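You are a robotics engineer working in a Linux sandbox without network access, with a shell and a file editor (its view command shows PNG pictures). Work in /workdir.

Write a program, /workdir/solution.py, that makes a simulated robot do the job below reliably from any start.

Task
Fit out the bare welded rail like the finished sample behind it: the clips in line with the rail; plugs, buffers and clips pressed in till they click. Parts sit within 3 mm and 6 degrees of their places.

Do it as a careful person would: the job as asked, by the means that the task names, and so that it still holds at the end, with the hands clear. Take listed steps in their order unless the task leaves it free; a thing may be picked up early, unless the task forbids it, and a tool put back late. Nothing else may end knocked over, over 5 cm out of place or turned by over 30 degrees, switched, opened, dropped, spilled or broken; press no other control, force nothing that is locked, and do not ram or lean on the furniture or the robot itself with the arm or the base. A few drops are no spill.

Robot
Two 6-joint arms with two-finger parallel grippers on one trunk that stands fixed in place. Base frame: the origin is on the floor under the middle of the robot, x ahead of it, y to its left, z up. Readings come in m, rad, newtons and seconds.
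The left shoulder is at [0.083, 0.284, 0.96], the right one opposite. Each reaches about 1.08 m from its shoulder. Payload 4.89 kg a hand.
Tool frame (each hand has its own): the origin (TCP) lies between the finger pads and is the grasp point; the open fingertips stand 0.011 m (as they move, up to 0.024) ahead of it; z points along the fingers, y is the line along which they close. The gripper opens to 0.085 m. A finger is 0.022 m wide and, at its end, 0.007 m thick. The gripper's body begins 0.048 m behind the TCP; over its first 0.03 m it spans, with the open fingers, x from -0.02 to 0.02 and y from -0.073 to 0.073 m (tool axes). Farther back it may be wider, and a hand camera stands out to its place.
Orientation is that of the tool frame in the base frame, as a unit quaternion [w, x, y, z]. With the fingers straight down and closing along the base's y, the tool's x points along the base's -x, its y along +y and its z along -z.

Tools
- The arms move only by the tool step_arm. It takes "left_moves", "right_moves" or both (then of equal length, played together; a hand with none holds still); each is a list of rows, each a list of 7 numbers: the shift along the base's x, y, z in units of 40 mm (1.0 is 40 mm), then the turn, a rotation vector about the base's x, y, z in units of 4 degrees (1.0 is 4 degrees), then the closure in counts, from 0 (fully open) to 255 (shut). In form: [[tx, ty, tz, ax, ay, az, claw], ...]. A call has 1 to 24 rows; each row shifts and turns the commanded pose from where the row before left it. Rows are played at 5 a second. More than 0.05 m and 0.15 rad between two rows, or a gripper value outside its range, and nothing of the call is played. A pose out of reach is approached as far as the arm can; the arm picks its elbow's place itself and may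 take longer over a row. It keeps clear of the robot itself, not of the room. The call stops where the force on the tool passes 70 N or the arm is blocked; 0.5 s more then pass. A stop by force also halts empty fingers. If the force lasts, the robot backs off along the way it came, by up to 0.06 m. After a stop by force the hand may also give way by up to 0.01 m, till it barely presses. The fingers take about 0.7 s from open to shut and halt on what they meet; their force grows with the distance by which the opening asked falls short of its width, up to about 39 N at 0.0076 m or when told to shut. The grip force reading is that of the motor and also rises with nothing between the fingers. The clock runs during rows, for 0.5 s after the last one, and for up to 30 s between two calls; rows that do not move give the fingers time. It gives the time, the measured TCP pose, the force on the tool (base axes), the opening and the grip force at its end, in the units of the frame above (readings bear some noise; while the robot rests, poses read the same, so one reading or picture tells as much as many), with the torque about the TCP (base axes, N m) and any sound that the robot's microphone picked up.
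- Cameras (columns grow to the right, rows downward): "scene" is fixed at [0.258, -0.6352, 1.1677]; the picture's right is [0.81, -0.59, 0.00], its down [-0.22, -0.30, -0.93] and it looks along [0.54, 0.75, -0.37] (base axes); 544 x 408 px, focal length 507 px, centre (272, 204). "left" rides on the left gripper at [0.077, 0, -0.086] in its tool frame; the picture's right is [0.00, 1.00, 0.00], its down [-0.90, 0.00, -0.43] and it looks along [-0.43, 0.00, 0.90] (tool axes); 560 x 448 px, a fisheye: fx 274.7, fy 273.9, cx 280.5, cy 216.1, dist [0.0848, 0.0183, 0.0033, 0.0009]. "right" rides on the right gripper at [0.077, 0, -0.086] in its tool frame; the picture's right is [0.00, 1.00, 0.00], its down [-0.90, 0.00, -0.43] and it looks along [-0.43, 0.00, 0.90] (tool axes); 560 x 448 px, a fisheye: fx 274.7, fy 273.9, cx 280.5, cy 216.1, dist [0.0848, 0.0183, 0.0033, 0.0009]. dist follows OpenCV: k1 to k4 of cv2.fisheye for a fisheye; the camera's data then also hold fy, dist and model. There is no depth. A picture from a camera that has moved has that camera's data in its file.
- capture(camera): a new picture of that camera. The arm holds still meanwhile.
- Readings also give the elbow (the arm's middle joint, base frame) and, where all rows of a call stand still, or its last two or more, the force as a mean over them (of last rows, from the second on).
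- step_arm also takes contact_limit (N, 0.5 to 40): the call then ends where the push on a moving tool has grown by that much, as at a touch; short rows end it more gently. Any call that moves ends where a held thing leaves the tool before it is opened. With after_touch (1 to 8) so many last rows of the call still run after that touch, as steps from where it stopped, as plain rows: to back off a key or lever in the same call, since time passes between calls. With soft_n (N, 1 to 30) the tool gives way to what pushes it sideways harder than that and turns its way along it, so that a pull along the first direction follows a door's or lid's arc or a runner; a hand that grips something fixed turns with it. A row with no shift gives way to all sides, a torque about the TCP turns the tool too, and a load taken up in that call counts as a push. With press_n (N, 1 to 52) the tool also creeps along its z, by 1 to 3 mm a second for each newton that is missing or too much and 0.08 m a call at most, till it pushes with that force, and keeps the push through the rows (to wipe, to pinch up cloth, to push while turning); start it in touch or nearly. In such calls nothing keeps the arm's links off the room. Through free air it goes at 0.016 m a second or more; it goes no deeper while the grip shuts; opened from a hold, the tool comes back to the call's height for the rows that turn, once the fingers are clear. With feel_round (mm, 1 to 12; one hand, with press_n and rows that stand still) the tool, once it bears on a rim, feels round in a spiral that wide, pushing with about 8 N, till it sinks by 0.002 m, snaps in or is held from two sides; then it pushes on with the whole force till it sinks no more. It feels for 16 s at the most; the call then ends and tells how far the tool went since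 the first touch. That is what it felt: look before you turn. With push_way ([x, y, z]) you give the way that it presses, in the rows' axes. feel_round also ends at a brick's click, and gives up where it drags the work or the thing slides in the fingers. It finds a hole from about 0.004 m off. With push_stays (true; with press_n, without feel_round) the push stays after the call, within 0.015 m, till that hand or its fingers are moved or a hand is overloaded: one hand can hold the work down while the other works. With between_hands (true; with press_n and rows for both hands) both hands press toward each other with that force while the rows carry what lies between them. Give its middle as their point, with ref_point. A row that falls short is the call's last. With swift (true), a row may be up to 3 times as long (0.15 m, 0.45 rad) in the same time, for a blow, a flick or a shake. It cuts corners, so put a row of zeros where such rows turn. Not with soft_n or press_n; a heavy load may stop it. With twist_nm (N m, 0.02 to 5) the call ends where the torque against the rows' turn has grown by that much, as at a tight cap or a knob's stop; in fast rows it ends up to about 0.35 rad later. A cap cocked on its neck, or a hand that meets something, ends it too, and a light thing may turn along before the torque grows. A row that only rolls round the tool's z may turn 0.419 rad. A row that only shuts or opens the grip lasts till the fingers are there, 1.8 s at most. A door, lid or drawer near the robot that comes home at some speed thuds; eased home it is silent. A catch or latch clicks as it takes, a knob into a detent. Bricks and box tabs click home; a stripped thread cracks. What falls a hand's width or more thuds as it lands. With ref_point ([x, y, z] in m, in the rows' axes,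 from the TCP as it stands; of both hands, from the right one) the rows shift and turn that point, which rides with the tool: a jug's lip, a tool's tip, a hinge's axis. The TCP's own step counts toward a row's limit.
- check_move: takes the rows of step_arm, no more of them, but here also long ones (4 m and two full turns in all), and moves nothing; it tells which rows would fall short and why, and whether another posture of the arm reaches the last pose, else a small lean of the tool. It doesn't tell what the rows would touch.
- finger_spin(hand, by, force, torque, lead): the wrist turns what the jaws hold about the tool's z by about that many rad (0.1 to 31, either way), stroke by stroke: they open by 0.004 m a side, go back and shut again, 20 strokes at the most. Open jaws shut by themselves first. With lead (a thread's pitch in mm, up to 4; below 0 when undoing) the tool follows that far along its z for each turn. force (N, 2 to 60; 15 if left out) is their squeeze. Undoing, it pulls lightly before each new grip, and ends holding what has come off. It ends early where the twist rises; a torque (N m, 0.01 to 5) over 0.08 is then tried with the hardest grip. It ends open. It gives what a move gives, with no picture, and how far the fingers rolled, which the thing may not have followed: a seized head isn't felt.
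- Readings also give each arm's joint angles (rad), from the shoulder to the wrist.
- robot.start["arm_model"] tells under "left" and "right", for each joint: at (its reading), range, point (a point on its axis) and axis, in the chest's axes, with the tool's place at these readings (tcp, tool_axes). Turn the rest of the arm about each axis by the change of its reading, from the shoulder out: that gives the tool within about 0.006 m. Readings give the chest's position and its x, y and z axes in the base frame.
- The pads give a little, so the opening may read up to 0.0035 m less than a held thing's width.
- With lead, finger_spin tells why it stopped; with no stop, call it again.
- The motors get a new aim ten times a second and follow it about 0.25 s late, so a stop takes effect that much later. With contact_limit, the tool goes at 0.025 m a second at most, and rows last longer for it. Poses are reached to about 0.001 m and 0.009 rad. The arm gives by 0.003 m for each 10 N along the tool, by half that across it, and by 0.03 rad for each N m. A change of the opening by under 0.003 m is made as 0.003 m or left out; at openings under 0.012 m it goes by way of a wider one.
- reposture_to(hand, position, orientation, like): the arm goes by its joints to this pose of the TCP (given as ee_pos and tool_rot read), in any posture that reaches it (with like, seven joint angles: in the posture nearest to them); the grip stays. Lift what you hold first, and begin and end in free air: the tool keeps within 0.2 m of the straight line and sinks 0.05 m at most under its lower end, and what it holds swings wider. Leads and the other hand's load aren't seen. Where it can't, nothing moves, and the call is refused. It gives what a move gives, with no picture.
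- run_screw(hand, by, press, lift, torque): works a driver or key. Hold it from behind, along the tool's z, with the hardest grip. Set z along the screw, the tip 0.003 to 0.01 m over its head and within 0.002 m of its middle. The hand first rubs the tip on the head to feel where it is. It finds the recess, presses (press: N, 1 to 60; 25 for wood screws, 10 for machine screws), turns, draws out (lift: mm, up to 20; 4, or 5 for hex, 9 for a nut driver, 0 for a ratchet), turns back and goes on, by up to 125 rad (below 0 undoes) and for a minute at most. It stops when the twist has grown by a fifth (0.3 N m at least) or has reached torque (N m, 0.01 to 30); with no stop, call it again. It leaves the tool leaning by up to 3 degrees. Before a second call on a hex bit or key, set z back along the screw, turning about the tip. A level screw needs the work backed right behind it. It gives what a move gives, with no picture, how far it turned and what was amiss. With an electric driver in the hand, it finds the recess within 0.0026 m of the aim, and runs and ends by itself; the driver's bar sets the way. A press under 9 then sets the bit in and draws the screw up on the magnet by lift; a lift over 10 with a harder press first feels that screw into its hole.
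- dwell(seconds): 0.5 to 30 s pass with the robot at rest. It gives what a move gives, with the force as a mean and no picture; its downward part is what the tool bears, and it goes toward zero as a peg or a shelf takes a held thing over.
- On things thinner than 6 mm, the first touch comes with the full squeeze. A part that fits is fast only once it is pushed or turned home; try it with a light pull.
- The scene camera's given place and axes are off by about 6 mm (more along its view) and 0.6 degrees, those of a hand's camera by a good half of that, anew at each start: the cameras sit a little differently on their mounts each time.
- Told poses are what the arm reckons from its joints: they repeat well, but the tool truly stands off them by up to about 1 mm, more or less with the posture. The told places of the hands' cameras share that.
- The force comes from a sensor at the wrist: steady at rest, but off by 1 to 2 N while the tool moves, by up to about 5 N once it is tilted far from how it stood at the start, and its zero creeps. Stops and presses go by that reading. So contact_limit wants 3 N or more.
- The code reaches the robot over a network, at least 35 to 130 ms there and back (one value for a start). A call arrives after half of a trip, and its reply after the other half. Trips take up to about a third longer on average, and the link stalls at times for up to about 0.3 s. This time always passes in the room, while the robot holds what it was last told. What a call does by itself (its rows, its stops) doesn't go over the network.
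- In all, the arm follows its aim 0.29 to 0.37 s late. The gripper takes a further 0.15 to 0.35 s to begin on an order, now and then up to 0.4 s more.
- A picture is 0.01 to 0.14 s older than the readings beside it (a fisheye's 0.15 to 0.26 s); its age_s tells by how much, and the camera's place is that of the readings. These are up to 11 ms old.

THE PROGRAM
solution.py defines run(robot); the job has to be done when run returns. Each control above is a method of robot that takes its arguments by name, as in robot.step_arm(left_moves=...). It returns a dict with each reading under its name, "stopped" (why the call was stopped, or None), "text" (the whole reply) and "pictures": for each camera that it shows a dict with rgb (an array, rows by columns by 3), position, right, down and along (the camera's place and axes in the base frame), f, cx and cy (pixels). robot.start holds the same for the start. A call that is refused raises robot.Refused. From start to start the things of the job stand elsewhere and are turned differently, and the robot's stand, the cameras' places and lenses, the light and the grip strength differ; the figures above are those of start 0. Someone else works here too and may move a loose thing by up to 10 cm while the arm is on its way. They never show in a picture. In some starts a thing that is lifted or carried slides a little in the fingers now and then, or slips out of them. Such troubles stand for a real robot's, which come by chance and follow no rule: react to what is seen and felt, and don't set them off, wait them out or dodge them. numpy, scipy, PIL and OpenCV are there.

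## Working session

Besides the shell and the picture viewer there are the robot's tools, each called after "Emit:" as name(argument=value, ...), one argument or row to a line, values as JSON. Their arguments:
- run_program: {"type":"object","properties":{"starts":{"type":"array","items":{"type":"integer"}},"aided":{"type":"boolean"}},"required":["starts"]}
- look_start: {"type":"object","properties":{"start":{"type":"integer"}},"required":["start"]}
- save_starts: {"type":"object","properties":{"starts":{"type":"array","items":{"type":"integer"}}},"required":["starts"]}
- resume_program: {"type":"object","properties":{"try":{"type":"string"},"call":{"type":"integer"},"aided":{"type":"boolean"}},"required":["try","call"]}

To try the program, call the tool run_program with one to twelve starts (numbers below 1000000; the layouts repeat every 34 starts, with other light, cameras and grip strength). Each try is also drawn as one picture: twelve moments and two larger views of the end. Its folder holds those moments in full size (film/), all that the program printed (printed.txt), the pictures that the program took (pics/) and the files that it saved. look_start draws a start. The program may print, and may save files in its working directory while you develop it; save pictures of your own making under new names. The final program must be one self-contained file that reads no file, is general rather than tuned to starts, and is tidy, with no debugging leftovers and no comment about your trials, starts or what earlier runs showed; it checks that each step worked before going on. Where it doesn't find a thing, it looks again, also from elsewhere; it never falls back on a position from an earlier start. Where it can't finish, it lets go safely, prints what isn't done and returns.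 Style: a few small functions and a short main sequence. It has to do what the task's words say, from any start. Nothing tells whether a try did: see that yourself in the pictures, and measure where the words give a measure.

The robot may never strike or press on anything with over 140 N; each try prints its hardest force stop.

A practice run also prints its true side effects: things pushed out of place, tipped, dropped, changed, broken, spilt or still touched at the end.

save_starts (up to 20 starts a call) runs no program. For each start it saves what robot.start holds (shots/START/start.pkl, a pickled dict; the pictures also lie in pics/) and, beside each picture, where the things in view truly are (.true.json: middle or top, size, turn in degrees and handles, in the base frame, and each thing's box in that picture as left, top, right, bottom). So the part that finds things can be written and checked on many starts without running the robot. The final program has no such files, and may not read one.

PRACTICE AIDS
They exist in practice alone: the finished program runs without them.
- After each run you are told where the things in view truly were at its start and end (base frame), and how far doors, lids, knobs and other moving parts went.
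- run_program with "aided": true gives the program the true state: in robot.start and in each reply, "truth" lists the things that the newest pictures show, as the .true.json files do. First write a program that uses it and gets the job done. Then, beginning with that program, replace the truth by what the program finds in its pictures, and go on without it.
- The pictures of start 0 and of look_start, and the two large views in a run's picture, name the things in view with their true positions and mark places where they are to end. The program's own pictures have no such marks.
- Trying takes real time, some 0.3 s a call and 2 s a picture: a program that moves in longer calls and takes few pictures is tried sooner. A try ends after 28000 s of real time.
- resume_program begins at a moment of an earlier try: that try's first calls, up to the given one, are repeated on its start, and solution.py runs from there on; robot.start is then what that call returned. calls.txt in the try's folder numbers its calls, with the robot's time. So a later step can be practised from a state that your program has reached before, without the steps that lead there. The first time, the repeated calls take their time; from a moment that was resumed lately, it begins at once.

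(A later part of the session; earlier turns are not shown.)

```bash
cd /workdir; cat src/c_find.py src/d_arm.py
```

```text
# ---------------------------------------------------------------- finding things

def identify(view, like, spot, others):
    """The thing of this sort whose outline fits the picture best near a spot, or None."""
    mask, wood = view.mask(like.colour), view.masks['wood']
    foreign = np.clip(1 - mask - wood, 0, 1)
    trust = 1 - foreign if like is STAND else 1 - 0.5 * cv2.dilate(foreign.round(), np.ones((3, 3)))
    free = view.clear * (1 - lookalikes(view, like, others))
    radius = (CLIP_BLOCK if like in BLOCKS else like).radius
    patch = Patch(view, mask, trust * free, spot, 1.35 * radius + 0.008, 56 if like in PARTS else 80)
    _, kind, pose, ground = min((fit for stance in stances(view, like, spot, others)
                                 for fit in fit_stance(patch, *stance)), key=lambda fit: fit[0])
    inside = patch.cover(shown(kind, pose, ground))
    ring = cv2.dilate(inside, np.ones((9, 9))) - cv2.dilate(inside, np.ones((3, 3)))
    backing = np.max([wood, 1 - view.clear, view.outline([s for thing in others for s in thing.solids()], 3)], 0)
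    free, wood, backing = (view.sample(image, patch.points) for image in (free, wood * (1 - mask), backing))
    visible, own, bare, spilt, backed = (
        (zone * what).sum() / (zone.sum() + 1e-6) for zone, what in
        ((inside, free), (inside, free * patch.mask), (inside, free * wood), (ring, free * patch.mask), (ring, backing)))
    if visible > 0.65 and own > (0.2 if kind is STAND else 0.5) and bare < 0.23 and spilt < 0.2:
        if kind not in PARTS or backed > 0.72:
            return Thing(kind, pose, np.linalg.norm(pose[:3, 3] - view.place) / visible ** 2)


def shown(kind, pose, ground):
    return [np.maximum(apply(pose, solid), [-9, -9, ground]) for solid in kind.solids]


def stances(view, like, spot, others):
    """How a thing may stand at a spot (on the table, on a fixture, in its hole), and the doubt of each."""
    rests = [(rest, 1 + 0.3 * i) for i, rest in enumerate(like.rests)]
    for kind, (rest, doubt) in product(BLOCKS if like in BLOCKS else [like], rests):
        yield kind, resting(kind, rest, TABLE), TABLE, doubt
    for fixture in others:
        if like in PARTS and fixture.kind in (RAIL, *BLOCKS):
            top = fixture.pose[2, 3]
            local = apply(np.linalg.inv(fixture.pose), view.on_level(view.project(spot), top + 0.01))
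            if (abs(local) < fixture.kind.high + 0.003)[:2].all():
                yield like, frame(top * UP), top, 0.7 if like is CLIP else 1.3
                yield from ((like, resting(like, rest, top), top, 1.3 * doubt) for rest, doubt in rests)


def fit_stance(patch, kind, stance, ground, doubt):
    """The two best distinct ways to shift and spin a stance onto the patch, with their misfits."""
    gain = (2 * patch.mask - 1) * patch.weight ** 2
    reach = len(gain) // 5

    def under(cell, pose):
        middle, ray = apply(pose, kind.middle), patch.ray(cell)
        return frame(patch.place + ray * (middle[2] - patch.place[2]) / ray[2] - middle) @ pose

    def rough(pose):
        cover = patch.cover(shown(kind, under(np.zeros(2), pose), ground)).astype(np.float32)
        _, score, _, cell = cv2.minMaxLoc(cv2.matchTemplate(np.pad(gain, reach), cover, cv2.TM_CCORR))
        return score, under(np.array(cell, float) - reach, pose)

    def misfit(pose):
        return patch.misfit(shown(kind, pose, ground))

    def moved(pose, x):
        return frame([x[0] * MM, x[1] * MM, 0]) @ spun(pose, x[2] * MM / kind.radius * UP)

    span = 360 if abs(stance[2, 2]) < 0.9 else 360 // kind.symmetry if kind.symmetry else 1
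    guesses = [pose for _, pose in sorted((rough(spun(stance, yaw * DEG * UP)) for yaw in range(0, span, 15)),
                                          key=lambda guess: -guess[0])]
    others = [pose for pose in guesses if np.linalg.norm(gap(guesses[0], pose)[1]) > 50 * DEG]
    for guess in guesses[:1] + others[:1]:
        pose = moved(guess, solve(lambda x: np.append(misfit(moved(guess, x)), 0.02 * x), 3))
        yield doubt * (misfit(pose) ** 2).sum(), kind, pose, ground


def lookalikes(view, kind, others):
    """Where known things show that could be taken for one of this kind."""
    alike = [t for t in others if t.kind is STAND or t.kind.colour == kind.colour
             or kind.colour in ('white', 'dark') and t.kind not in BLOCKS]
    return view.outline([solid for thing in alike for solid in thing.solids()], 2)


def blobs(view, kind, known):
    """Spots in the work area where the picture shows this kind's colour and no known thing."""
    mask = view.masks[kind.colour] * view.clear * (1 - lookalikes(view, kind, known))
    if kind.colour == 'white':
        mask = mask * (1 - view.masks['dark'])
    elif kind not in PARTS:
        mask = cv2.morphologyEx(mask, cv2.MORPH_CLOSE, np.ones((15, 121 if kind is STAND else 15)))
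    _, _, stats, centres = cv2.connectedComponentsWithStats((mask > 0.5).astype(np.uint8))
    spots = view.on_level(centres, TABLE + min(0.015, kind.radius))
    sides = np.sort(kind.high - kind.low)
    back = min([WORK_AREA[1, 0]] + [thing.pose[0, 3] + 0.06 for thing in known if thing.kind is STAND])
    for spot, pixels in zip(spots[1:], stats[1:, cv2.CC_STAT_AREA]):
        area = pixels * (np.linalg.norm(spot - view.place) / view.focal[0]) ** 2
        if (WORK_AREA[0] < spot[:2]).all() and (spot[:2] < [back, WORK_AREA[1, 1]]).all() and pixels > 15:
            if 0.08 * sides[0] * sides[2] < area < 6 * sides[1] * sides[2]:
                yield spot


def bare_share(view, thing):
    """How much of a thing's outline shows bare table instead."""
    inside = cv2.erode(view.outline([apply(thing.pose, s) for s in thing.kind.solids], 0), np.ones((5, 5)))
    inside *= view.clear
    return (inside * (view.masks['wood'] > 0.9)).sum() / (inside.sum() + 10)


def find_holes(view, rail):
    """Rays to the middles of those of the rail's holes that show near their expected places."""
    grey = view.rgb.mean(2)
    shade = ramp(grey / (cv2.morphologyEx(grey, cv2.MORPH_CLOSE, np.ones((41, 41))) + 1), 0.8, 0.6)
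    shade = matte(view.rgb, shade)
    cell = 0.25 * MM
    grid = np.dstack([*np.mgrid[-80:81, -80:81][::-1] * cell, np.zeros((161, 161))])
    rays = {}
    for i in range(len(HOLES)):
        points = apply(rail, grid + HOLES[i] * X)
        dark = (view.sample(shade, points) > 0.5).astype(np.uint8)
        free = cv2.erode(view.sample(view.clear, points), np.ones((9, 9)), borderValue=0)
        for contour in cv2.findContours(dark, cv2.RETR_EXTERNAL, cv2.CHAIN_APPROX_NONE)[0]:
            hull = cv2.convexHull(contour)
            m, radius = cv2.moments(hull), cv2.minEnclosingCircle(hull)[1]
            widths = np.array([2 * np.sqrt(m['m00'] / np.pi), 2 * radius]) * cell
            if abs(widths - BORES[i]).max() < 2 * MM and free[hull[:, 0, 1], hull[:, 0, 0]].min() > 0.9:
                middle = (np.array([m['m10'] / m['m00'], m['m01'] / m['m00'], 80]) - 80) * cell
                rays[i] = unit(apply(rail, middle + HOLES[i] * X) - view.place)
    return rays


def align_rail(view, rail, rays):
    """The rail's pose that puts its holes on these rays."""
    holes, seen = HOLES[list(rays), None] * X, np.array(list(rays.values()))
    level = resting(RAIL, rail, TABLE)

    def moved(x):
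        return frame(x[:3] * [5, 5, 0.5] * MM) @ spun(level, x[3] * 0.5 * DEG * UP)

    def residual(x):
        return np.append((unit(apply(moved(x), holes) - view.place) - seen) * view.focal[0] / 0.3, x)

    return moved(least_squares(residual, np.zeros(4), loss='soft_l1', f_scale=2).x)


def read_sample(view, stand):
    """Which part the sample has in each hole, or None if this view doesn't tell."""
    along = np.arange(-132, 132)
    line = apply(stand.pose, np.array([[[x, 0, z] for x in along] for z in range(38, 56)]) * MM)
    if view.sample(view.clear, line).min() < 0.5:
        return None
    red, gold = (view.sample(view.masks[colour], line).reshape(-1, 6, 44).mean((0, 2)) > 0.06
                 for colour in ('red', 'gold'))
    for way in (1, -1):
        if (gold[::way] == (BORES > 10 * MM)).all() and (red & ~gold).any():
            return [BUSH if g else BUFFER if r else CLIP for r, g in zip(red[::way], gold[::way])]


class Bench:
    """What is known to be on the table, and the seats on the rail."""

    def __init__(self):
        self.things, self.seats, self.views = [], [], []

    def all(self, kind):
        return [thing for thing in self.things if thing.kind is kind]

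    def one(self, kind):
        return next(iter(self.all(kind)), None)

    def seat_pose(self, seat):
        return self.one(RAIL).pose @ frame(seat.place)

    def known(self, but=None):
        fitted = [Thing(seat.kind, self.seat_pose(seat)) for seat in self.seats if seat.filled and seat is not but]
        return [thing for thing in self.things if thing is not but] + fitted

    def forget(self, thing):
        self.things = [other for other in self.things if other is not thing]

    def on_table(self, points):
        """Whether the first look round showed wood at all of these points."""
        return np.max([view.sample(view.masks['wood'], points[None]) for view in self.views], 0).min() > 0.5

    def observe(self, *views):
        """Check what is known against these views, then add what is new in them."""
        for view in views:
            for thing in self.things:
                self.review(view, thing)
        for kind in (STAND, RAIL, BUSH_BLOCK, BUSH, BUFFER, PLUG, CLIP):
            for view in views[::-1] if kind in PARTS else views:
                for spot in blobs(view, kind, self.known()):
                    if kind not in (STAND, RAIL) or not self.one(kind):
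                        self.things += filter(None, [identify(view, kind, spot, self.known())])
            if kind in (STAND, RAIL) and not self.one(kind):
                return

    def review(self, view, thing):
        """Refit a thing that has shifted or is seen from much nearer; drop it if it has gone."""
        bare = bare_share(view, thing) / (1 if thing.kind in PARTS else 0.5)
        nearer = np.linalg.norm(thing.middle() - view.place) < 0.7 * thing.seen_from
        whole = view.sample(view.clear, apply(thing.pose, thing.kind.points)[None]).mean() > 0.85
        if (bare > 0.3 or nearer and whole) and not self.refit(view, thing) and bare > 0.6:
            thing.seen_from = np.inf
            if thing.kind is not RAIL or not self.seats:
                self.forget(thing)

    def refit(self, view, thing):
        """Fit a thing anew in this view; False if the view doesn't show it."""
        found = identify(view, thing.kind, thing.middle(), self.known(but=thing))
        if found:
            flip = thing.kind is RAIL and self.seats and found.pose[:3, 0] @ thing.pose[:3, 0] < 0
            thing.kind, thing.seen_from = found.kind, found.seen_from
            thing.pose = found.pose @ turn(np.pi * UP) if flip else found.pose
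        return bool(found)

    def sight_rail(self, view):
        """Place the rail exactly by its holes; gives those that were seen open."""
        rail = self.one(RAIL)
        rays, reverse = (find_holes(view, pose) for pose in (rail.pose, rail.pose @ turn(np.pi * UP)))
        if len(reverse) > len(rays) + 1 and not self.seats:
            rail.pose, rays = rail.pose @ turn(np.pi * UP), reverse
        if rays:
            rail.pose = align_rail(view, rail.pose, rays)
        for seat in self.seats:
            if seat.hole in rays:
                seat.filled = seat.done = False
        return set(rays)


# ---------------------------------------------------------------- the arms

UPPER_ARM, FOREARM, WRIST_SIDE, WRIST_OUT, TOOL_LENGTH = 0.425, 0.392, 0.134, 0.1, 0.2421
OPEN = 0.085


class Trouble(Exception):
    """A step didn't work; the job goes on from a new look."""


class Stuck(Exception):
    """The job cannot go on."""


def claw_for(opening):
    return float(np.clip((OPEN - opening) * 3000, 0, 255))


def tool_pose(place, azimuth, lean):
    """Fingers down, leaning toward the azimuth; the camera is on the side opposite to it."""
    z = heading(azimuth) * np.sin(lean) - UP * np.cos(lean)
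    y = heading(azimuth + np.pi / 2)
    return frame(place, np.column_stack([np.cross(y, z), y, z]))


@lru_cache
def hand_points(opening):
    """Points on the outside of fingers, gripper body and camera, in the tool frame."""
    body = lathe(*[(43, z) for z in range(-72, -300, -22)], sides=12)
    return np.vstack([*fingers(opening), body, box((60, 81, 102), (-20, 0, 20), (-78, -99, -120)),
                      box((-61,), (-20, 0, 20), (-80, -102, -125))])


class Terrain:
    """Height map of the known things, with three widths of margin round them."""
    CELL, CORNER = 2 * MM, np.array([0.3, -0.8])

    def __init__(self, things):
        heights = np.full((800, 600), TABLE, np.float32)
        for solid in sorted((s for thing in things for s in thing.solids()), key=lambda s: s[:, 2].max()):
            outline = cv2.convexHull(((solid[:, :2] - self.CORNER) / self.CELL).round().astype(np.int32))
            cv2.fillConvexPoly(heights, outline, solid[:, 2].max())
        disc = cv2.getStructuringElement(cv2.MORPH_ELLIPSE, (7, 7))
        self.tight = cv2.dilate(heights, disc[2:5, 2:5])
        self.roomy = cv2.dilate(self.tight, disc)
        self.wide = cv2.dilate(self.roomy, disc, iterations=8)

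    def height(self, points, heights):
        cells = np.clip(((points[..., :2] - self.CORNER) / self.CELL).round().astype(int), 0, [599, 799])
        return heights[cells[..., 1], cells[..., 0]]

    def clearance(self, points, heights):
        return (points[..., 2] - self.height(points, heights)).min(-1)


class Arm:
    """One arm with its gripper and camera. Both arms share the dict of newest readings."""

    def __init__(self, robot, name, readings):
        self.robot, self.name, self.readings = robot, name, readings
        self.side = 1 if name == 'left' else -1
        self.base = np.array([0.06, 0.42 * self.side, 0.96])
        self.claw, self.clicks, self.mount, self.failed_at = 0, 0, np.eye(4), []

    def pose(self):
        w, x, y, z = self.readings[self.name + '_tool_rot']
        return frame(self.readings[self.name + '_ee_pos'], Rotation.from_quat([x, y, z, w]).as_matrix())

    def opening(self):
        return self.readings[self.name + '_grip_width']

    def force(self):
        return np.array(self.readings[self.name + '_force'])

    def posture(self, poses):
        """For tool poses, elbow up: joint angles, whether they are in reach, and where the wrist's housings are."""
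        x, y, z, place = np.moveaxis(poses[..., :3, :], -1, 0)
        wrist = place - TOOL_LENGTH * z - self.base
        span = np.linalg.norm(wrist[..., :2], axis=-1)
        swing = bearing(wrist) + self.side * np.arcsin(np.minimum(1, WRIST_SIDE / span))
        out, across = heading(swing), heading(swing + np.pi / 2)
        pitch = np.arctan2(dot(z, out), -z[..., 2])
        link = out * np.cos(pitch)[..., None] + UP * np.sin(pitch)[..., None]
        inner = wrist - WRIST_OUT * link
        reach, rise = dot(inner, out), inner[..., 2]
        bend = (reach ** 2 + rise ** 2 - UPPER_ARM ** 2 - FOREARM ** 2) / (2 * UPPER_ARM * FOREARM)
        elbow = np.arccos(np.clip(bend, -1, 1))
        shoulder = np.arctan2(reach, rise) - np.arctan2(FOREARM * np.sin(elbow), UPPER_ARM + FOREARM * bend)
        roll = self.side * np.arctan2(-dot(link, y), -dot(link, x))
        joints = np.stack([swing, shoulder, elbow, pitch, np.arcsin(dot(z, across)), roll], -1)
        housings = [wrist] + [inner + share * self.side * WRIST_SIDE * across for share in (0, 0.5, 1)]
        return joints, (bend > -0.8) & (bend < 0.965) & (abs(roll) < 2.98), self.base + np.stack(housings, -2)

    def tool_at(self, joints):
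        swing, shoulder, elbow, pitch, yaw, roll = joints
        out, across = heading(swing), heading(swing + np.pi / 2)
        forearm = sum(length * (out * np.sin(angle) + UP * np.cos(angle))
                      for length, angle in ((UPPER_ARM, shoulder), (FOREARM, shoulder + elbow)))
        link = out * np.cos(pitch) + UP * np.sin(pitch)
        z = (out * np.sin(pitch) - UP * np.cos(pitch)) * np.cos(yaw) + across * np.sin(yaw)
        x = apply(turn(-self.side * roll * z), -link)
        place = self.base + forearm - self.side * WRIST_SIDE * across + WRIST_OUT * link + TOOL_LENGTH * z
        return frame(place, np.column_stack([x, np.cross(z, x), z]))

    def play(self, rows, **options):
        """Play rows of (shift, turn); False if the robot stopped them."""
        rows = [[*map(float, shift / 0.04), *map(float, rotvec / (4 * DEG)), self.claw] for shift, rotvec in rows]
        for first in range(0, len(rows), 24):
            try:
                reply = self.robot.step_arm(**{self.name + '_moves': rows[first:first + 24]}, **options)
            except self.robot.Refused as refusal:
                raise Trouble(f'the robot refused a move: {refusal}')
            self.readings.update(reply)
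            self.clicks += 'snap' in str(reply.get('heard'))
            if reply['stopped']:
                return False
        return True

    def shift(self, by, rows=1, **options):
        return self.play([(np.array(by) / rows, np.zeros(3))] * rows, **options)

    def follow(self, poses, step=0.04, rest=0, **options):
        rows = []
        for here, there in zip([self.pose(), *poses], poses):
            shift, rotvec = gap(here, there)
            count = int(np.ceil(max(np.linalg.norm(shift) / step, np.linalg.norm(rotvec) / 0.14) - 1e-3))
            rows += [(shift / max(count, 1), rotvec / max(count, 1))] * count
        return self.play(rows + [np.zeros((2, 3))] * rest, **options)

    def settle(self, goal):
        """Take out what a move fell short by."""
        for _ in range(3):
            if np.linalg.norm(gap(self.pose(), goal)[0]) > 0.3 * MM:
                self.follow([goal], rest=1)

    def travel(self, goal, terrain, load):
        """Go to a pose by the lowest arc of the joints that clears the terrain with hand and load."""
        points = np.vstack([hand_points(round(self.opening(), 3)), load])
        for level in np.arange(TABLE, 1.1, 0.015):
            ends = [self.raised(pose, level) for pose in (self.pose(), goal)]
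            count = int(np.abs(ends[1] - ends[0]) @ [20, 12, 12, 4, 4, 7]) + 2
            path = [self.tool_at(joints) for joints in np.linspace(*ends, count)]
            if terrain.clearance(apply(np.array(path), points), terrain.roomy).min() > 0.015:
                break
        arrived = self.follow(self.thinned(path) + [goal], rest=2)
        if not arrived or np.linalg.norm(gap(self.pose(), goal)[0]) > 0.006:
            raise Trouble(f'the {self.name} arm did not arrive: {self.readings["stopped"]}')

    def raised(self, pose, level):
        """Joint angles for a pose lifted to a level, drawn in toward the shoulder as far as needed."""
        pose = lifted(pose, max(0, level - pose[2, 3]))
        inward = unit(self.base - pose[:3, 3]) * [1, 1, 0]
        for back, roll in product(np.arange(0, 0.3, 0.01), (0, 0.3, -0.3)):
            joints, in_reach, _ = self.posture(frame(back * inward) @ pose @ turn(roll * UP))
            if in_reach:
                return joints
        raise Trouble(f'the {self.name} arm is out of its working posture')

    @staticmethod
    def thinned(path):
        """The poses of a fine path that are about one row apart."""
        kept = path[:1]
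        for pose, following in zip(path, path[1:]):
            shift, rotvec = gap(kept[-1], following)
            if np.linalg.norm(shift) > 0.04 or np.linalg.norm(rotvec) > 0.14:
                kept.append(pose)
        return kept + path[-1:]

    def grip(self, opening):
        self.claw = claw_for(opening)
        self.shift((0, 0, 0))

    def shot(self):
        return self.robot.capture(camera=self.name)['pictures'][self.name], self.pose(), self.opening()

    def view(self):
        return View(*self.shot(), self.mount)
```

```bash
cd /workdir; cat src/e_plan.py src/z_debug.py dev/build.py
```

```text
# ---------------------------------------------------------------- planning

LEANS = np.array([0, 12, -12, 24, -24, 37, -37, 45, -45, 53, -53]) * DEG
SLACK = 10 * MM      # how much wider than a part the fingers stand before and after holding it


@dataclass
class Grip:
    """A way to hold a part."""
    kind: Kind
    hold: np.ndarray             # the part's pose in the tool frame
    width: float
    cost: float
    exact: bool = True           # whether the pads keep the part as it lay


@dataclass
class Move(Grip):
    """A grip with which an arm takes a part and brings it to a seat or, with no seat, to a free spot."""
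    arm: Arm = None
    pick: np.ndarray = None      # the tool's pose at the beginning
    goal: np.ndarray = None      # the part's pose at the end
    short: float = 0.0           # how far above the goal the fingers have to stop
    seat: Seat = None


def cheapest(moves):
    return min((move for move in moves if move and move.cost < np.inf), key=lambda move: move.cost, default=None)


def pinch(spot, depth, width, azimuth, lean):
    """Tool pose with the pads centred on a spot and their lowest corner some depth below it."""
    way, slope = -1 if lean < 0 else 1, np.tan(abs(lean)) + 1e-9
    middle = (min(depth / slope, 0.022 / np.cos(lean) - depth * slope) - depth * slope) / 2
    corner = spot - depth * UP - way * middle * heading(azimuth)
    return tool_pose(corner, azimuth, lean) @ frame([-way * 0.011, 0, -fingertip(width)])


def hover(pose, rise=0.07):
    """A pose above a working pose from which the camera sees the work past the fingertips."""
    return frame(rise * (UP - (pose[2, 0] > 0) * pose[:3, 2] * [1, 1, 0])) @ pose


def repeats(poses, earlier):
    """For each pose, how many of the earlier ones are much like it."""
    return sum((abs(poses - old)[:, :3] < [0.3, 0.3, 0.3, 0.03]).all((1, 2)) for old in earlier)


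def strain(arm, poses, opening, terrain):
    """How awkward it is to work at each tool pose; infinite where it is out of reach or something is in the way."""
    joints, in_reach, housings = arm.posture(poses)
    _, _, elbow, pitch, _, roll = joints.T
    points = apply(poses, hand_points(round(opening, 3)))
    free = (terrain.clearance(points, terrain.tight) > 0.5 * MM) & (terrain.clearance(housings, terrain.wide) > 0.07)
    cramped = terrain.clearance(points, terrain.roomy) < 0.5 * MM
    cost = (cramped + 2 * repeats(poses, arm.failed_at) + 1 + poses[:, 2, 2]
            + 3 * np.maximum(0, 0.9 - elbow) + np.maximum(0, -0.4 - pitch) + 0.03 * roll ** 2
            + 3 * np.maximum(0, abs(roll) - 2.7) + 0.1 * abs(poses - arm.pose()).max((1, 2)))
    return np.where(free & in_reach & arm.posture(lifted(poses, 0.08))[1], cost, np.inf)


def grips(kind, pose, ground):
    """The ways to hold a part squarely where it lies."""
    floor = pose[2, 3] if pose[2, 2] > 0.9 else ground
    axes = [axis for axis in range(3) if abs(pose[2, axis]) < 0.1 and (axis != 1 or kind is CLIP)]
    for axis, way, lean in product(axes, (1,) if abs(pose[2, 2]) > 0.9 else (1, -1), LEANS):
        width = kind.high[axis] - kind.low[axis]
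        spot = apply(pose, (kind.middle[2] if axis == 2 else kind.grip) * UP)
        tool = pinch(spot, spot[2] - floor - 2 * MM, width, bearing(way * pose[:3, axis]) - np.pi / 2, lean)
        yield Grip(kind, np.linalg.inv(tool) @ pose, width, 1.5 * (axis > 0))


def rough_grips(kind, pose, ground):
    """Ways to get hold of a hemmed-in part at any angle and off its middle, good enough to move it clear."""
    head = apply(pose, kind.grip * UP)
    for azimuth, lean, off in product(np.arange(0, 360, 15) * DEG, LEANS[[0, 3, 5]], (0, 6 * MM, -6 * MM)):
        side = heading(azimuth + np.pi / 2)
        span = (apply(pose, kind.points) - head) @ side
        spot = head + side * (span.min() + span.max()) / 2 + off * heading(azimuth)
        tool = pinch(spot, min(spot[2] - ground - 2 * MM, 9 * MM), np.ptp(span), azimuth, lean)
        yield Grip(kind, np.linalg.inv(tool) @ pose, np.ptp(span), 6 + 100 * abs(off), exact=False)


def holding(arm, grip, poses, terrain, leeway=MM):
    """For each pose of a part: the cost of holding it there, the tool's pose, and how far short of it to stop."""
    tools = poses[:, None] @ grip.kind.spins @ np.linalg.inv(grip.hold)
    costs, shorts = np.full(tools.shape[:2], np.inf), np.zeros(tools.shape[:2])
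    usable = (abs(tools[..., 2, 1]) < 0.1) & (tools[..., 2, 2] < -np.cos(54 * DEG))
    usable[usable] = arm.posture(tools[usable])[1]
    if usable.any():
        points = np.vstack([hand_points(round(grip.width + extra, 3)) for extra in (0, SLACK)])
        short = np.maximum(0, 1.5 * MM - terrain.clearance(apply(tools[usable], points), terrain.tight))
        cost = strain(arm, lifted(tools[usable], short), grip.width + SLACK, terrain) + 60 * short
        costs[usable], shorts[usable] = np.where(short < leeway, cost, np.inf), short
    best = np.arange(len(poses)), costs.argmin(1)
    return costs[best], tools[best], shorts[best]


def picks(arms, ways, part, terrain):
    """The beginnings of moves: each arm with each of these grips that it can take the part with."""
    for grip, arm in product(ways, arms):
        (cost,), (tool,), _ = holding(arm, grip, part.pose[None], terrain)
        if cost < np.inf:
            yield Move(**dict(vars(grip), cost=grip.cost + cost), arm=arm, pick=tool)


def carried(move, goals, terrain, onward=0, seats=None):
    """The move, carried on to the best of these goals; onward is the cost of what follows from each."""
    leeway = min(-move.kind.low[2] - 5 * MM, 25 * MM) if seats else MM
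    costs, tools, shorts = holding(move.arm, move, goals, terrain, leeway)
    best = np.argmin(costs + onward)
    return replace(move, cost=move.cost + (costs + onward)[best], hold=np.linalg.inv(tools[best]) @ goals[best],
                   goal=goals[best], short=shorts[best], seat=seats and seats[best])


def free_spots(bench, terrain):
    """Places on the table before the rail with room round them, the handiest first."""
    spots = box(range(640, 900, 40), range(-400, 401, 40), [TABLE / MM])
    rings = lathe((25, 0), (50, 0))
    spots = spots[[bench.on_table(spot + rings) for spot in spots] & (terrain.height(spots, terrain.wide) < TABLE + MM)]
    return spots[np.argsort(np.linalg.norm((spots - [0.76, 0, TABLE]) * [1, 0.5, 1], axis=1))]


def stopovers(bench, arms, seats, terrain):
    """Poses on the table from which a part can be taken straight to one of these seats, and the cost of that."""
    kind, targets = seats[0].kind, np.array([bench.seat_pose(seat) for seat in seats])
    spots, goals, costs = free_spots(bench, terrain)[:40], [], []
    for rank, rest in enumerate(rest for rest in kind.rests[:2] if rest[2, 2] > -0.9):
        rest = resting(kind, rest, TABLE)
        yaws = range(0, 90 if rest[2, 2] > 0.9 else 360, 30)
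        poses = np.array([frame(spot * [1, 1, 0]) @ turn(yaw * DEG * UP) @ rest for spot in spots for yaw in yaws])
        onward = np.full(len(poses), np.inf)
        for grip, arm in product(grips(kind, rest, TABLE) if len(poses) else [], arms):
            last = carried(Move(**vars(grip), arm=arm), targets, terrain, seats=seats)
            if last.cost < np.inf:
                onward = np.minimum(onward, last.cost + 3 * rank + holding(arm, grip, poses, terrain)[0])
        best = [i for i in np.argsort(onward, kind='stable')[:100] if onward[i] < np.inf]
        goals += list(poses[best])
        costs += list(onward[best])
    return np.array(goals), np.array(costs)


def plan(bench, arms, part, seats):
    """The best move that gets a part to one of these seats, or a step nearer to one; None if there is none."""
    terrain = Terrain(bench.known(but=part))
    ground = terrain.height(part.middle(), terrain.tight)
    ground = ground if ground < apply(part.pose, part.kind.points)[:, 2].min() + 12 * MM else TABLE
    targets = np.array([bench.seat_pose(seat) for seat in seats])
    moves = list(picks(arms, grips(part.kind, part.pose, ground), part, terrain))
    direct = cheapest(carried(move, targets, terrain, seats=seats) for move in moves)
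    if direct and direct.cost < 4:
        return direct
    goals, onward = stopovers(bench, arms, seats, terrain)
    if not len(goals):
        return direct
    best = cheapest([direct, *(carried(move, goals, terrain, onward + 1) for move in moves)])
    rough = [] if best else picks(arms, rough_grips(part.kind, part.pose, ground), part, terrain)
    return best or cheapest(carried(move, goals, terrain, onward) for move in sorted(rough, key=lambda m: m.cost)[:12])


def easiest(arms, poses, costs):
    """The arm and the pose with the lowest of the costs, given per arm; None if all are infinite."""
    which, best = np.unravel_index(np.argmin(costs), (len(arms), len(poses)))
    return (arms[which], poses[best]) if costs[which][best] < np.inf else None


def press_pose(arms, kind, seat_pose, terrain):
    """Arm and tool pose that put the shut fingertips on the top of a seated part."""
    top = apply(seat_pose, kind.high[2] * UP)
    poses = np.array([pinch(top, 0, 0, bearing(spin[:3, 1]), lean) for spin in seat_pose @ kind.spins for lean in LEANS])
    best = easiest(arms, poses, [strain(arm, poses, 0, terrain) + 0.2 * abs(poses - arm.pose()).max((1, 2)) for arm in arms])
    if not best:
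        raise Trouble(f'no room to press the {kind.name}')
    return best


def viewpoint(arms, target, terrain, slant, used):
    """Arm and tool pose that show a target from about this slant; rather not one that was used before."""
    for distance in (0.27, 0.37, 0.5, 0.7):
        ways = np.array(list(product(range(-180, 180, 30), range(-36, 61, 12)))) * DEG
        poses = np.array([frame(-distance * tool_pose(target, azimuth, tilt)[:3, 2])
                          @ tool_pose(target, azimuth, tilt - 12 * DEG) @ frame(-CAMERA_PLACE) for azimuth, tilt in ways])
        roomy = terrain.clearance(apply(poses, hand_points(OPEN)), terrain.wide) > 0.02
        costs = np.where(roomy, 2 * abs(abs(ways[:, 1]) - slant) + 2 * repeats(poses, used), np.inf)
        best = easiest(arms, poses, [costs + strain(arm, poses, OPEN, terrain) for arm in arms])
        if best:
            return best
    raise Trouble('no way to look there')


import pickle, time, traceback
SURVEY_ONLY = False
_LOG, _STATE = [], dict(truth=None, read=None, calls=0, t0=time.process_time())
_NAME = {'plug': 'tube plug', 'bush': 'collar bush', 'buffer': 'rubber buffer', 'clip': 'cable clip', 'rail': 'welded rail'}
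np.set_printoptions(suppress=True, precision=1, linewidth=200)


def _err(kind, pose):
    c = [k for k in _STATE['truth'] or [] if k['name'] == _NAME.get(kind.name, kind.name)]
    if not c:
        return ''
    m = apply(pose, kind.middle)
    k = min(c, key=lambda k: np.linalg.norm(m - k['centre']))
    return f"err {(m - k['centre']) * 1000} y{k['yaw']:.0f} t{k['tilt']}"


def _al(p):
    return f"az {np.degrees(bearing(p[:3, 1])) - 90:.0f} lean {np.degrees(np.arcsin(-p[2, 0])):.0f}"


def note(tag, **k):
    r, a = _STATE['read'], k.get('arm')
    s = ''
    if tag == 'hover':
        p = k['part']; s = f"{p.kind.name} {p.middle() * 1000} tilt {np.degrees(np.arccos(p.pose[2, 2])):.0f} x {np.degrees(bearing(p.pose[:3, 0])):.0f} {_err(p.kind, p.pose)}"
    elif tag == 'move':
        m = k['move']; s = f"{m.arm.name} cost {m.cost:.1f} pick {_al(m.pick)} -> {m.seat and m.seat.place * 1000} {m.goal[:2, 3] * 1000} {_al(m.goal @ np.linalg.inv(m.hold))} short {m.short * 1000:.1f}"
    elif tag == 'gripped':
        s = f"w {a.opening() * 1000:.1f} off {gap(k['move'].pick, a.pose())[0] * 1000} f {a.force()}"
    elif tag == 'sighted':
        p = k['bench'].one(RAIL).pose; s = f"{sorted(k['seen'])} {p[:3, 3] * 1000} {np.degrees(bearing(p[:3, 0])):.1f} {_err(RAIL, p)}"
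        if 'move' in k: s += ' HELD ' + _err(k['move'].kind, a.pose() @ k['move'].hold)
    elif tag == 'peck':
        s = f"{np.array(k['at'])} depth {k['depth'] * 1000:.1f} off {gap(k['aim'], a.pose())[0][:2] * 1000} f {a.force()} tq {np.array(r[a.name + '_ft_torque']) * 100}"
    elif tag == 'pressed':
        s = f"{k['load']} click {k['click']}"
    elif tag == 'touch':
        s = f"{a.name} {_al(k['tool'])} height {k['height'] * 1000:.1f}"
    elif tag == 'surveyed':
        b = k['bench']; s = ' '.join(t.kind.name for t in b.things) + ' | ' + ' '.join(f"{x.kind.name}{x.hole}" for x in b.seats)
    else:
        s = ' '.join(f'{n}={v}' for n, v in k.items() if n != 'arm')
    _LOG.append(dict(cam=None, tag=tag, text=s, move=k.get('move') and dict(hold=k['move'].hold.copy(), width=k['move'].width, kind=k['move'].kind.name)))
    print(f"[{_STATE['calls']} {r['time']:.0f}s] {tag} {s}")


class _Proxy:
    def __init__(self, robot):
        self.robot, self.start, self.Refused = robot, robot.start, robot.Refused
        _STATE['read'] = {k: v for k, v in robot.start.items() if k not in ('pictures', 'arm_model')}
        for h in ('left', 'right'):
            if h in robot.start.get('pictures', {}):
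                _LOG.append(dict(cam=h, tag='start', pic=robot.start['pictures'][h], truth=robot.start.get('truth'), read=_STATE['read']))

    def step_arm(self, **k):
        r = self.robot.step_arm(**k); _STATE['calls'] += 1
        _STATE['read'] = {n: v for n, v in r.items() if n != 'pictures'}
        if r['stopped'] and 'contact_limit' not in k or r.get('heard') not in (None, 'snap'):
            print(f"[{_STATE['calls']} {r['time']:.0f}s] STOP/HEARD {r['stopped']} {r.get('heard')}")
        return r

    def capture(self, camera):
        r = self.robot.capture(camera=camera); _STATE['calls'] += 1; _STATE['truth'] = r.get('truth')
        _LOG.append(dict(cam=camera, tag=str(_STATE['calls']), pic=r['pictures'][camera], truth=r.get('truth'), read=_STATE['read']))
        return r


_run = run


def run(robot):
    try:
        _run(_Proxy(robot))
    except Exception:
        print(traceback.format_exc()[-900:])
    finally:
        pickle.dump(_LOG, open('log.pkl', 'wb'))
        print(f"END t={_STATE['read']['time']:.0f} cpu={time.process_time() - _STATE['t0']:.0f}")
import glob,sys
mode=sys.argv[1] if len(sys.argv)>1 else 'debug'
s=''.join(open(f).read() for f in sorted(glob.glob('/workdir/src/[a-y]_*.py')))
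if mode=='final': s=''.join(l for l in s.splitlines(True) if not l.rstrip().endswith('#D'))
else:
    s+=open('/workdir/src/z_debug.py').read()
    if mode=='survey': s=s.replace('SURVEY_ONLY = False','SURVEY_ONLY = True')
    for extra in sys.argv[2:]: s+=open(extra).read()
compile(s,'solution.py','exec'); open('/workdir/solution.py','w').write(s); print(mode,len(s.splitlines()),'lines')
```

```bash
cd /workdir; cat src/f_job.py
```

```text
# ---------------------------------------------------------------- the job

PECKS = sorted(([i * 1.4 + j % 2 * 0.7, j * 1.2] for i in range(-3, 4) for j in range(-2, 3)),
               key=lambda p: np.hypot(p[0], 1.6 * p[1]))[:17]
SEARCH = [(0.95, 0.2), (0.95, -0.2), (0.75, 0), (0.75, 0.35), (0.75, -0.35), (1.05, 0), (1.0, 0.4), (1.0, -0.4)]


class Job:
    def __init__(self, robot):
        self.robot, self.bench = robot, Bench()
        readings = dict(robot.start)
        self.arms = [Arm(robot, name, readings) for name in ('left', 'right')]
        self.held, self.looked, self.searches = None, [], 0

    # -- getting about and looking

    def go(self, arm, pose):
        """Move one arm, with the other one out of its way."""
        terrain = Terrain(self.bench.known())
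        for other in self.arms:
            if other is not arm:
                self.park(other)
        while terrain.clearance(apply(pose, hand_points(round(arm.opening(), 3))), terrain.tight) < 0:
            pose = lifted(pose, 0.015)
        arm.travel(pose, terrain, apply(self.held.hold, self.held.kind.points) if self.held else np.empty((0, 3)))

    def park(self, arm):
        home = tool_pose([0.5, 0.5 * arm.side, 1.05], 0, 0)
        if apart(arm.pose(), home) > 0.02:
            arm.travel(home, Terrain(self.bench.known()), np.empty((0, 3)))

    def look(self, target, slant=0.0):
        """Look at a place, from somewhere new each time."""
        arm, pose = viewpoint(self.arms, target, Terrain(self.bench.known()), slant, self.looked)
        self.looked.append(pose)
        arm.claw = claw_for(OPEN)
        self.go(arm, pose)
        view = arm.view()
        self.bench.observe(view)
        return view

    def survey(self):
        """Look over the whole table with both hands, and calibrate their cameras on the way."""
        far, near = [], []
        for arm in self.arms:
            shots = []
            arm.grip(OPEN)
            for x, z, lean in ((0.68, 1.06, 40 * DEG), (0.70, 1.00, 12 * DEG)):
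                self.go(arm, tool_pose([x, 0.18 * arm.side, z], 0, lean))
                shots.append(arm.shot())
            pictures = [self.robot.start['pictures'][arm.name]] + [shot[0] for shot in shots]
            brightest = dict(pictures[1], rgb=np.max([picture['rgb'] for picture in pictures], 0))
            arm.mount = calibrate(View(brightest, *shots[0][1:], np.eye(4)), OPEN)
            far.append(View(*shots[0], arm.mount))
            near.append(View(*shots[1], arm.mount))
        self.bench.views = far + near
        self.bench.observe(*self.bench.views)

    def search(self):
        """Look at the next of some places all over the table."""
        if self.searches >= 2 * len(SEARCH):
            raise Stuck('the search found nothing more')
        self.searches += 1
        self.look(np.array([*SEARCH[(self.searches - 1) % len(SEARCH)], TABLE]))

    def check_rail(self):
        """Place the rail by its holes, and see which of them are still open."""
        open_holes = len(HOLES) - sum(seat.filled and seat.hole is not None for seat in self.bench.seats)
        view = self.look(self.bench.one(RAIL).pose[:3, 3], 25 * DEG)
        rail = self.bench.one(RAIL)
        seen = self.bench.sight_rail(view) if rail else set()
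        if not rail or len(seen) < open_holes - 1:
            raise Trouble('the holes of the rail are not to be seen')
        note('sighted', seen=seen, bench=self.bench)  #D
        rail.seen_from = 0

    def read_seats(self):
        """The seats, with the kind of part that the sample has in each."""
        views, stand = self.bench.views, self.bench.one(STAND)
        for _ in range(4):
            kinds = next(filter(None, (read_sample(view, stand) for view in views)), None)
            if kinds:
                self.bench.seats = [Seat(PLUG, mouth) for mouth in MOUTHS]
                self.bench.seats += [Seat(kind, HOLES[i] * X, i) for i, kind in enumerate(kinds)]
                note('surveyed', bench=self.bench)  #D
                return
            views = [self.look(apply(stand.pose, 0.045 * UP), 55 * DEG)]
        raise Stuck('the sample cannot be read')

    # -- handling the parts

    def inspect(self, part, move, seats):
        """Look closely at a part from over its pick pose, and plan again by what that shows."""
        for _ in range(4):
            arm, planned = move.arm, move.pick
            arm.claw = claw_for(move.width + SLACK)
            self.go(arm, hover(planned))
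            view = arm.view()
            self.bench.observe(view)
            if part not in self.bench.things or not self.bench.refit(view, part):
                self.bench.forget(part)
                raise Trouble(f'the {part.kind.name} is no longer where it was')
            note('hover', part=part, arm=arm)  #D
            move = plan(self.bench, self.arms, part, seats)
            if not move:
                raise Trouble(f'no way to take the {part.kind.name}')
            if move.arm is arm and np.abs(move.pick - planned).max() < 0.35 and apart(move.pick, planned) < 0.02:
                note('move', move=move)  #D
                return move
        arm.failed_at.append(planned)
        raise Trouble(f'the {part.kind.name} looks different each time')

    def take(self, part, move):
        arm = move.arm
        arm.claw = claw_for(move.width + SLACK)
        self.go(arm, lifted(move.pick, 0.025))
        self.bench.forget(part)
        down = arm.follow([move.pick], 0.005, contact_limit=12) or gap(arm.pose(), move.pick)[0][2] > -2 * MM
        if down:
            arm.settle(move.pick)
            off = apply(np.linalg.inv(arm.pose()), move.pick[:3, 3])
            move.hold = frame(off * [1, 0, 1]) @ move.hold
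            arm.grip(0)
        note('gripped', arm=arm, move=move)  #D
        if not down or not move.width - (4 if move.exact else 12) * MM < arm.opening() < move.width + 2 * MM:
            arm.failed_at.append(move.pick)
            raise Trouble(f'missed the {part.kind.name}')
        self.held = move
        arm.shift(0.02 * UP, 2)
        self.check_hold()

    def still_held(self):
        return self.held and self.held.arm.opening() > self.held.width - (6 if self.held.exact else 14) * MM

    def check_hold(self):
        if not self.still_held():
            raise Trouble(f'the {self.held.kind.name} has slipped out of the fingers')

    def let_go(self):
        move, self.held = self.held, None
        move.arm.grip(move.width + SLACK)
        move.arm.shift((0, 0, 0), 2)
        move.arm.shift(0.04 * UP, 3)

    def set_down(self, tool):
        """Lower the held part to this tool pose, or till it touches, and leave it there."""
        arm = self.held.arm
        self.go(arm, lifted(tool, 0.02))
        self.check_hold()
        arm.follow([tool], 0.004, contact_limit=5)
        self.let_go()

    def move_aside(self, move):
        self.set_down(lifted(move.goal @ np.linalg.inv(move.hold), move.short + 0.5 * MM))
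        self.bench.things.append(Thing(move.kind, move.goal))

    def insert(self, move):
        """Carry the held part to its seat, feel it into the hole and press it home if the grip allows."""
        arm, seat, rail, stem = move.arm, move.seat, self.bench.one(RAIL), -move.kind.low[2]
        on_rail = np.linalg.inv(rail.pose) @ move.goal
        self.go(arm, hover(lifted(move.goal @ np.linalg.inv(move.hold), stem), 0.055))
        self.check_hold()
        view = arm.view()
        self.bench.review(view, rail)
        seen = self.bench.sight_rail(view)
        note('sighted', arm=arm, seen=seen, bench=self.bench, move=move)  #D
        if rail.seen_from > 0 and not seen:
            raise Trouble('the rail has moved')
        seated, clicks = rail.pose @ on_rail @ np.linalg.inv(move.hold), arm.clicks
        self.go(arm, lifted(seated, stem + 0.012))
        seat.tries += 1
        if not self.peck(seated, stem, max(move.short, 0.5 * MM if seat.kind is BUSH else 2.5 * MM)):
            arm.failed_at.append(seated)
            raise Trouble(f'the {seat.kind.name} does not go into its hole')
        seat.filled = True
        if seat.kind is BUSH:
            seat.done = arm.pose()[2, 3] - seated[2, 3] < 2.5 * MM
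        elif move.short < 0.5 * MM:
            seat.done = self.press(arm, clicks)
        self.let_go()

    def peck(self, seated, stem, stop):
        """Lower the held part's stem at points round the aim till it sinks in."""
        arm, side, top = self.held.arm, seated[:3, 1], stem + 3.5 * MM
        for along, across in PECKS:
            aim = frame((along * np.cross(side, UP) + across * side) * MM + top * UP) @ seated
            arm.follow([aim], 0.01, rest=1)
            arm.settle(aim)
            arm.shift((stop - top) * UP, int((top - stop) / (3 * MM)) + 1, contact_limit=8)
            self.check_hold()
            height = arm.pose()[2, 3] - seated[2, 3]
            note('peck', arm=arm, at=(along, across), depth=stem - height, aim=aim)  #D
            if height < stem - 3.8 * MM:
                return True
            arm.shift(max(0, top - height) * UP)
        return False

    def press(self, arm, clicks):
        """Push straight down, harder step by step, till a further click is heard; then ease off."""
        rest = arm.force()
        for _ in range(16):
            load = arm.force() - rest
            if arm.clicks > clicks or load[2] > 52 or not arm.shift(load * [0.25, 0.25, 0] * MM - 4 * MM * UP, 2):
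                break
        note('pressed', arm=arm, load=arm.force() - rest, click=arm.clicks > clicks)  #D
        for _ in range(5):
            load = arm.force() - rest
            if load[2] > 7:
                arm.shift(0.45 * MM * load, 2)
        return arm.clicks > clicks

    def press_home(self, seat):
        """Press a part that stands in its hole with the shut fingertips."""
        seat.tries += 1
        arm, tool = press_pose(self.arms, seat.kind, self.bench.seat_pose(seat), Terrain(self.bench.known(but=seat)))
        arm.claw, clicks = claw_for(0), arm.clicks
        self.go(arm, lifted(tool, 0.018))
        arm.settle(lifted(tool, 0.018))
        seat.filled = not arm.shift(-0.027 * UP, 9, contact_limit=6)
        height = arm.pose()[2, 3] - tool[2, 3]
        note('touch', arm=arm, height=height, tool=tool)  #D
        seat.done = seat.filled and (abs(height) < 3 * MM if seat.kind is BUSH else self.press(arm, clicks))
        arm.shift(0.04 * UP, 3)
        if not seat.done:
            arm.failed_at.append(tool)
            self.bench.one(RAIL).seen_from = np.inf
            raise Trouble(f'the {seat.kind.name} has not gone home')

    def fit_next(self, todo):
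        """Bring the part that is easiest to fit to its seat, or a step nearer; False if none can be taken."""
        for kind in PARTS:
            seats = [seat for seat in todo if seat.kind is kind]
            parts = {part: plan(self.bench, self.arms, part, seats) for part in self.bench.all(kind) if seats}
            part = min(filter(parts.get, parts), key=lambda part: parts[part].cost, default=None)
            if part:
                move = self.inspect(part, parts[part], seats)
                self.take(part, move)
                self.insert(move) if move.seat else self.move_aside(move)
                return True
        return False

    # -- the sequence

    def step(self):
        """Do the next thing that is due; False once a last look shows nothing left to do."""
        bench = self.bench
        todo = [seat for seat in bench.seats if not seat.done and seat.tries < 6]
        if not bench.views:
            self.survey()
        elif not (bench.one(RAIL) and bench.one(STAND)):
            self.search()
        elif bench.one(RAIL).seen_from > 0:
            self.check_rail()
        elif not bench.seats:
            self.read_seats()
        elif not todo:
            self.check_rail()
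            return any(not seat.done and seat.tries < 6 for seat in bench.seats)
        elif any(seat.filled for seat in todo):
            self.press_home(next(seat for seat in todo if seat.filled))
        elif not self.fit_next(todo):
            self.search()
        return True

    def recover(self):
        """After trouble: put back what is held, draw the hand clear and look at where it was."""
        for arm in self.arms:
            if self.still_held() and self.held.arm is arm:
                arm.shift(0.02 * UP, 2)
                self.set_down(lifted(self.held.pick, MM))
            if arm.pose()[2, 3] < 0.95:
                self.held = None
                arm.grip(min(OPEN, arm.opening() + SLACK))
                arm.shift(0.05 * UP, 3)
                self.look(arm.pose()[:3, 3] * [1, 1, 0] + TABLE * UP)

    def finish(self):
        """Take both hands clear and tell what isn't done."""
        for arm in self.arms:
            with suppress(Trouble):
                self.park(arm)
        left = [seat.kind.name for seat in self.bench.seats if not seat.done] if self.bench.seats else ['everything']
        print('Not done: ' + ', '.join(left) if left else 'The rail is fitted out like the sample.')


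def run(robot):
    job = Job(robot)
    for _ in range(80):
        try:
            if not job.step():
                break
        except Trouble as trouble:
            print('Trouble:', trouble)
            with suppress(Trouble):
                job.recover()
        except Stuck as reason:
            print('Giving up:', reason)
            break
    job.finish()
```

```bash
cd /workdir; python3 dev/build.py debug
```

```text
debug 1315 lines
```

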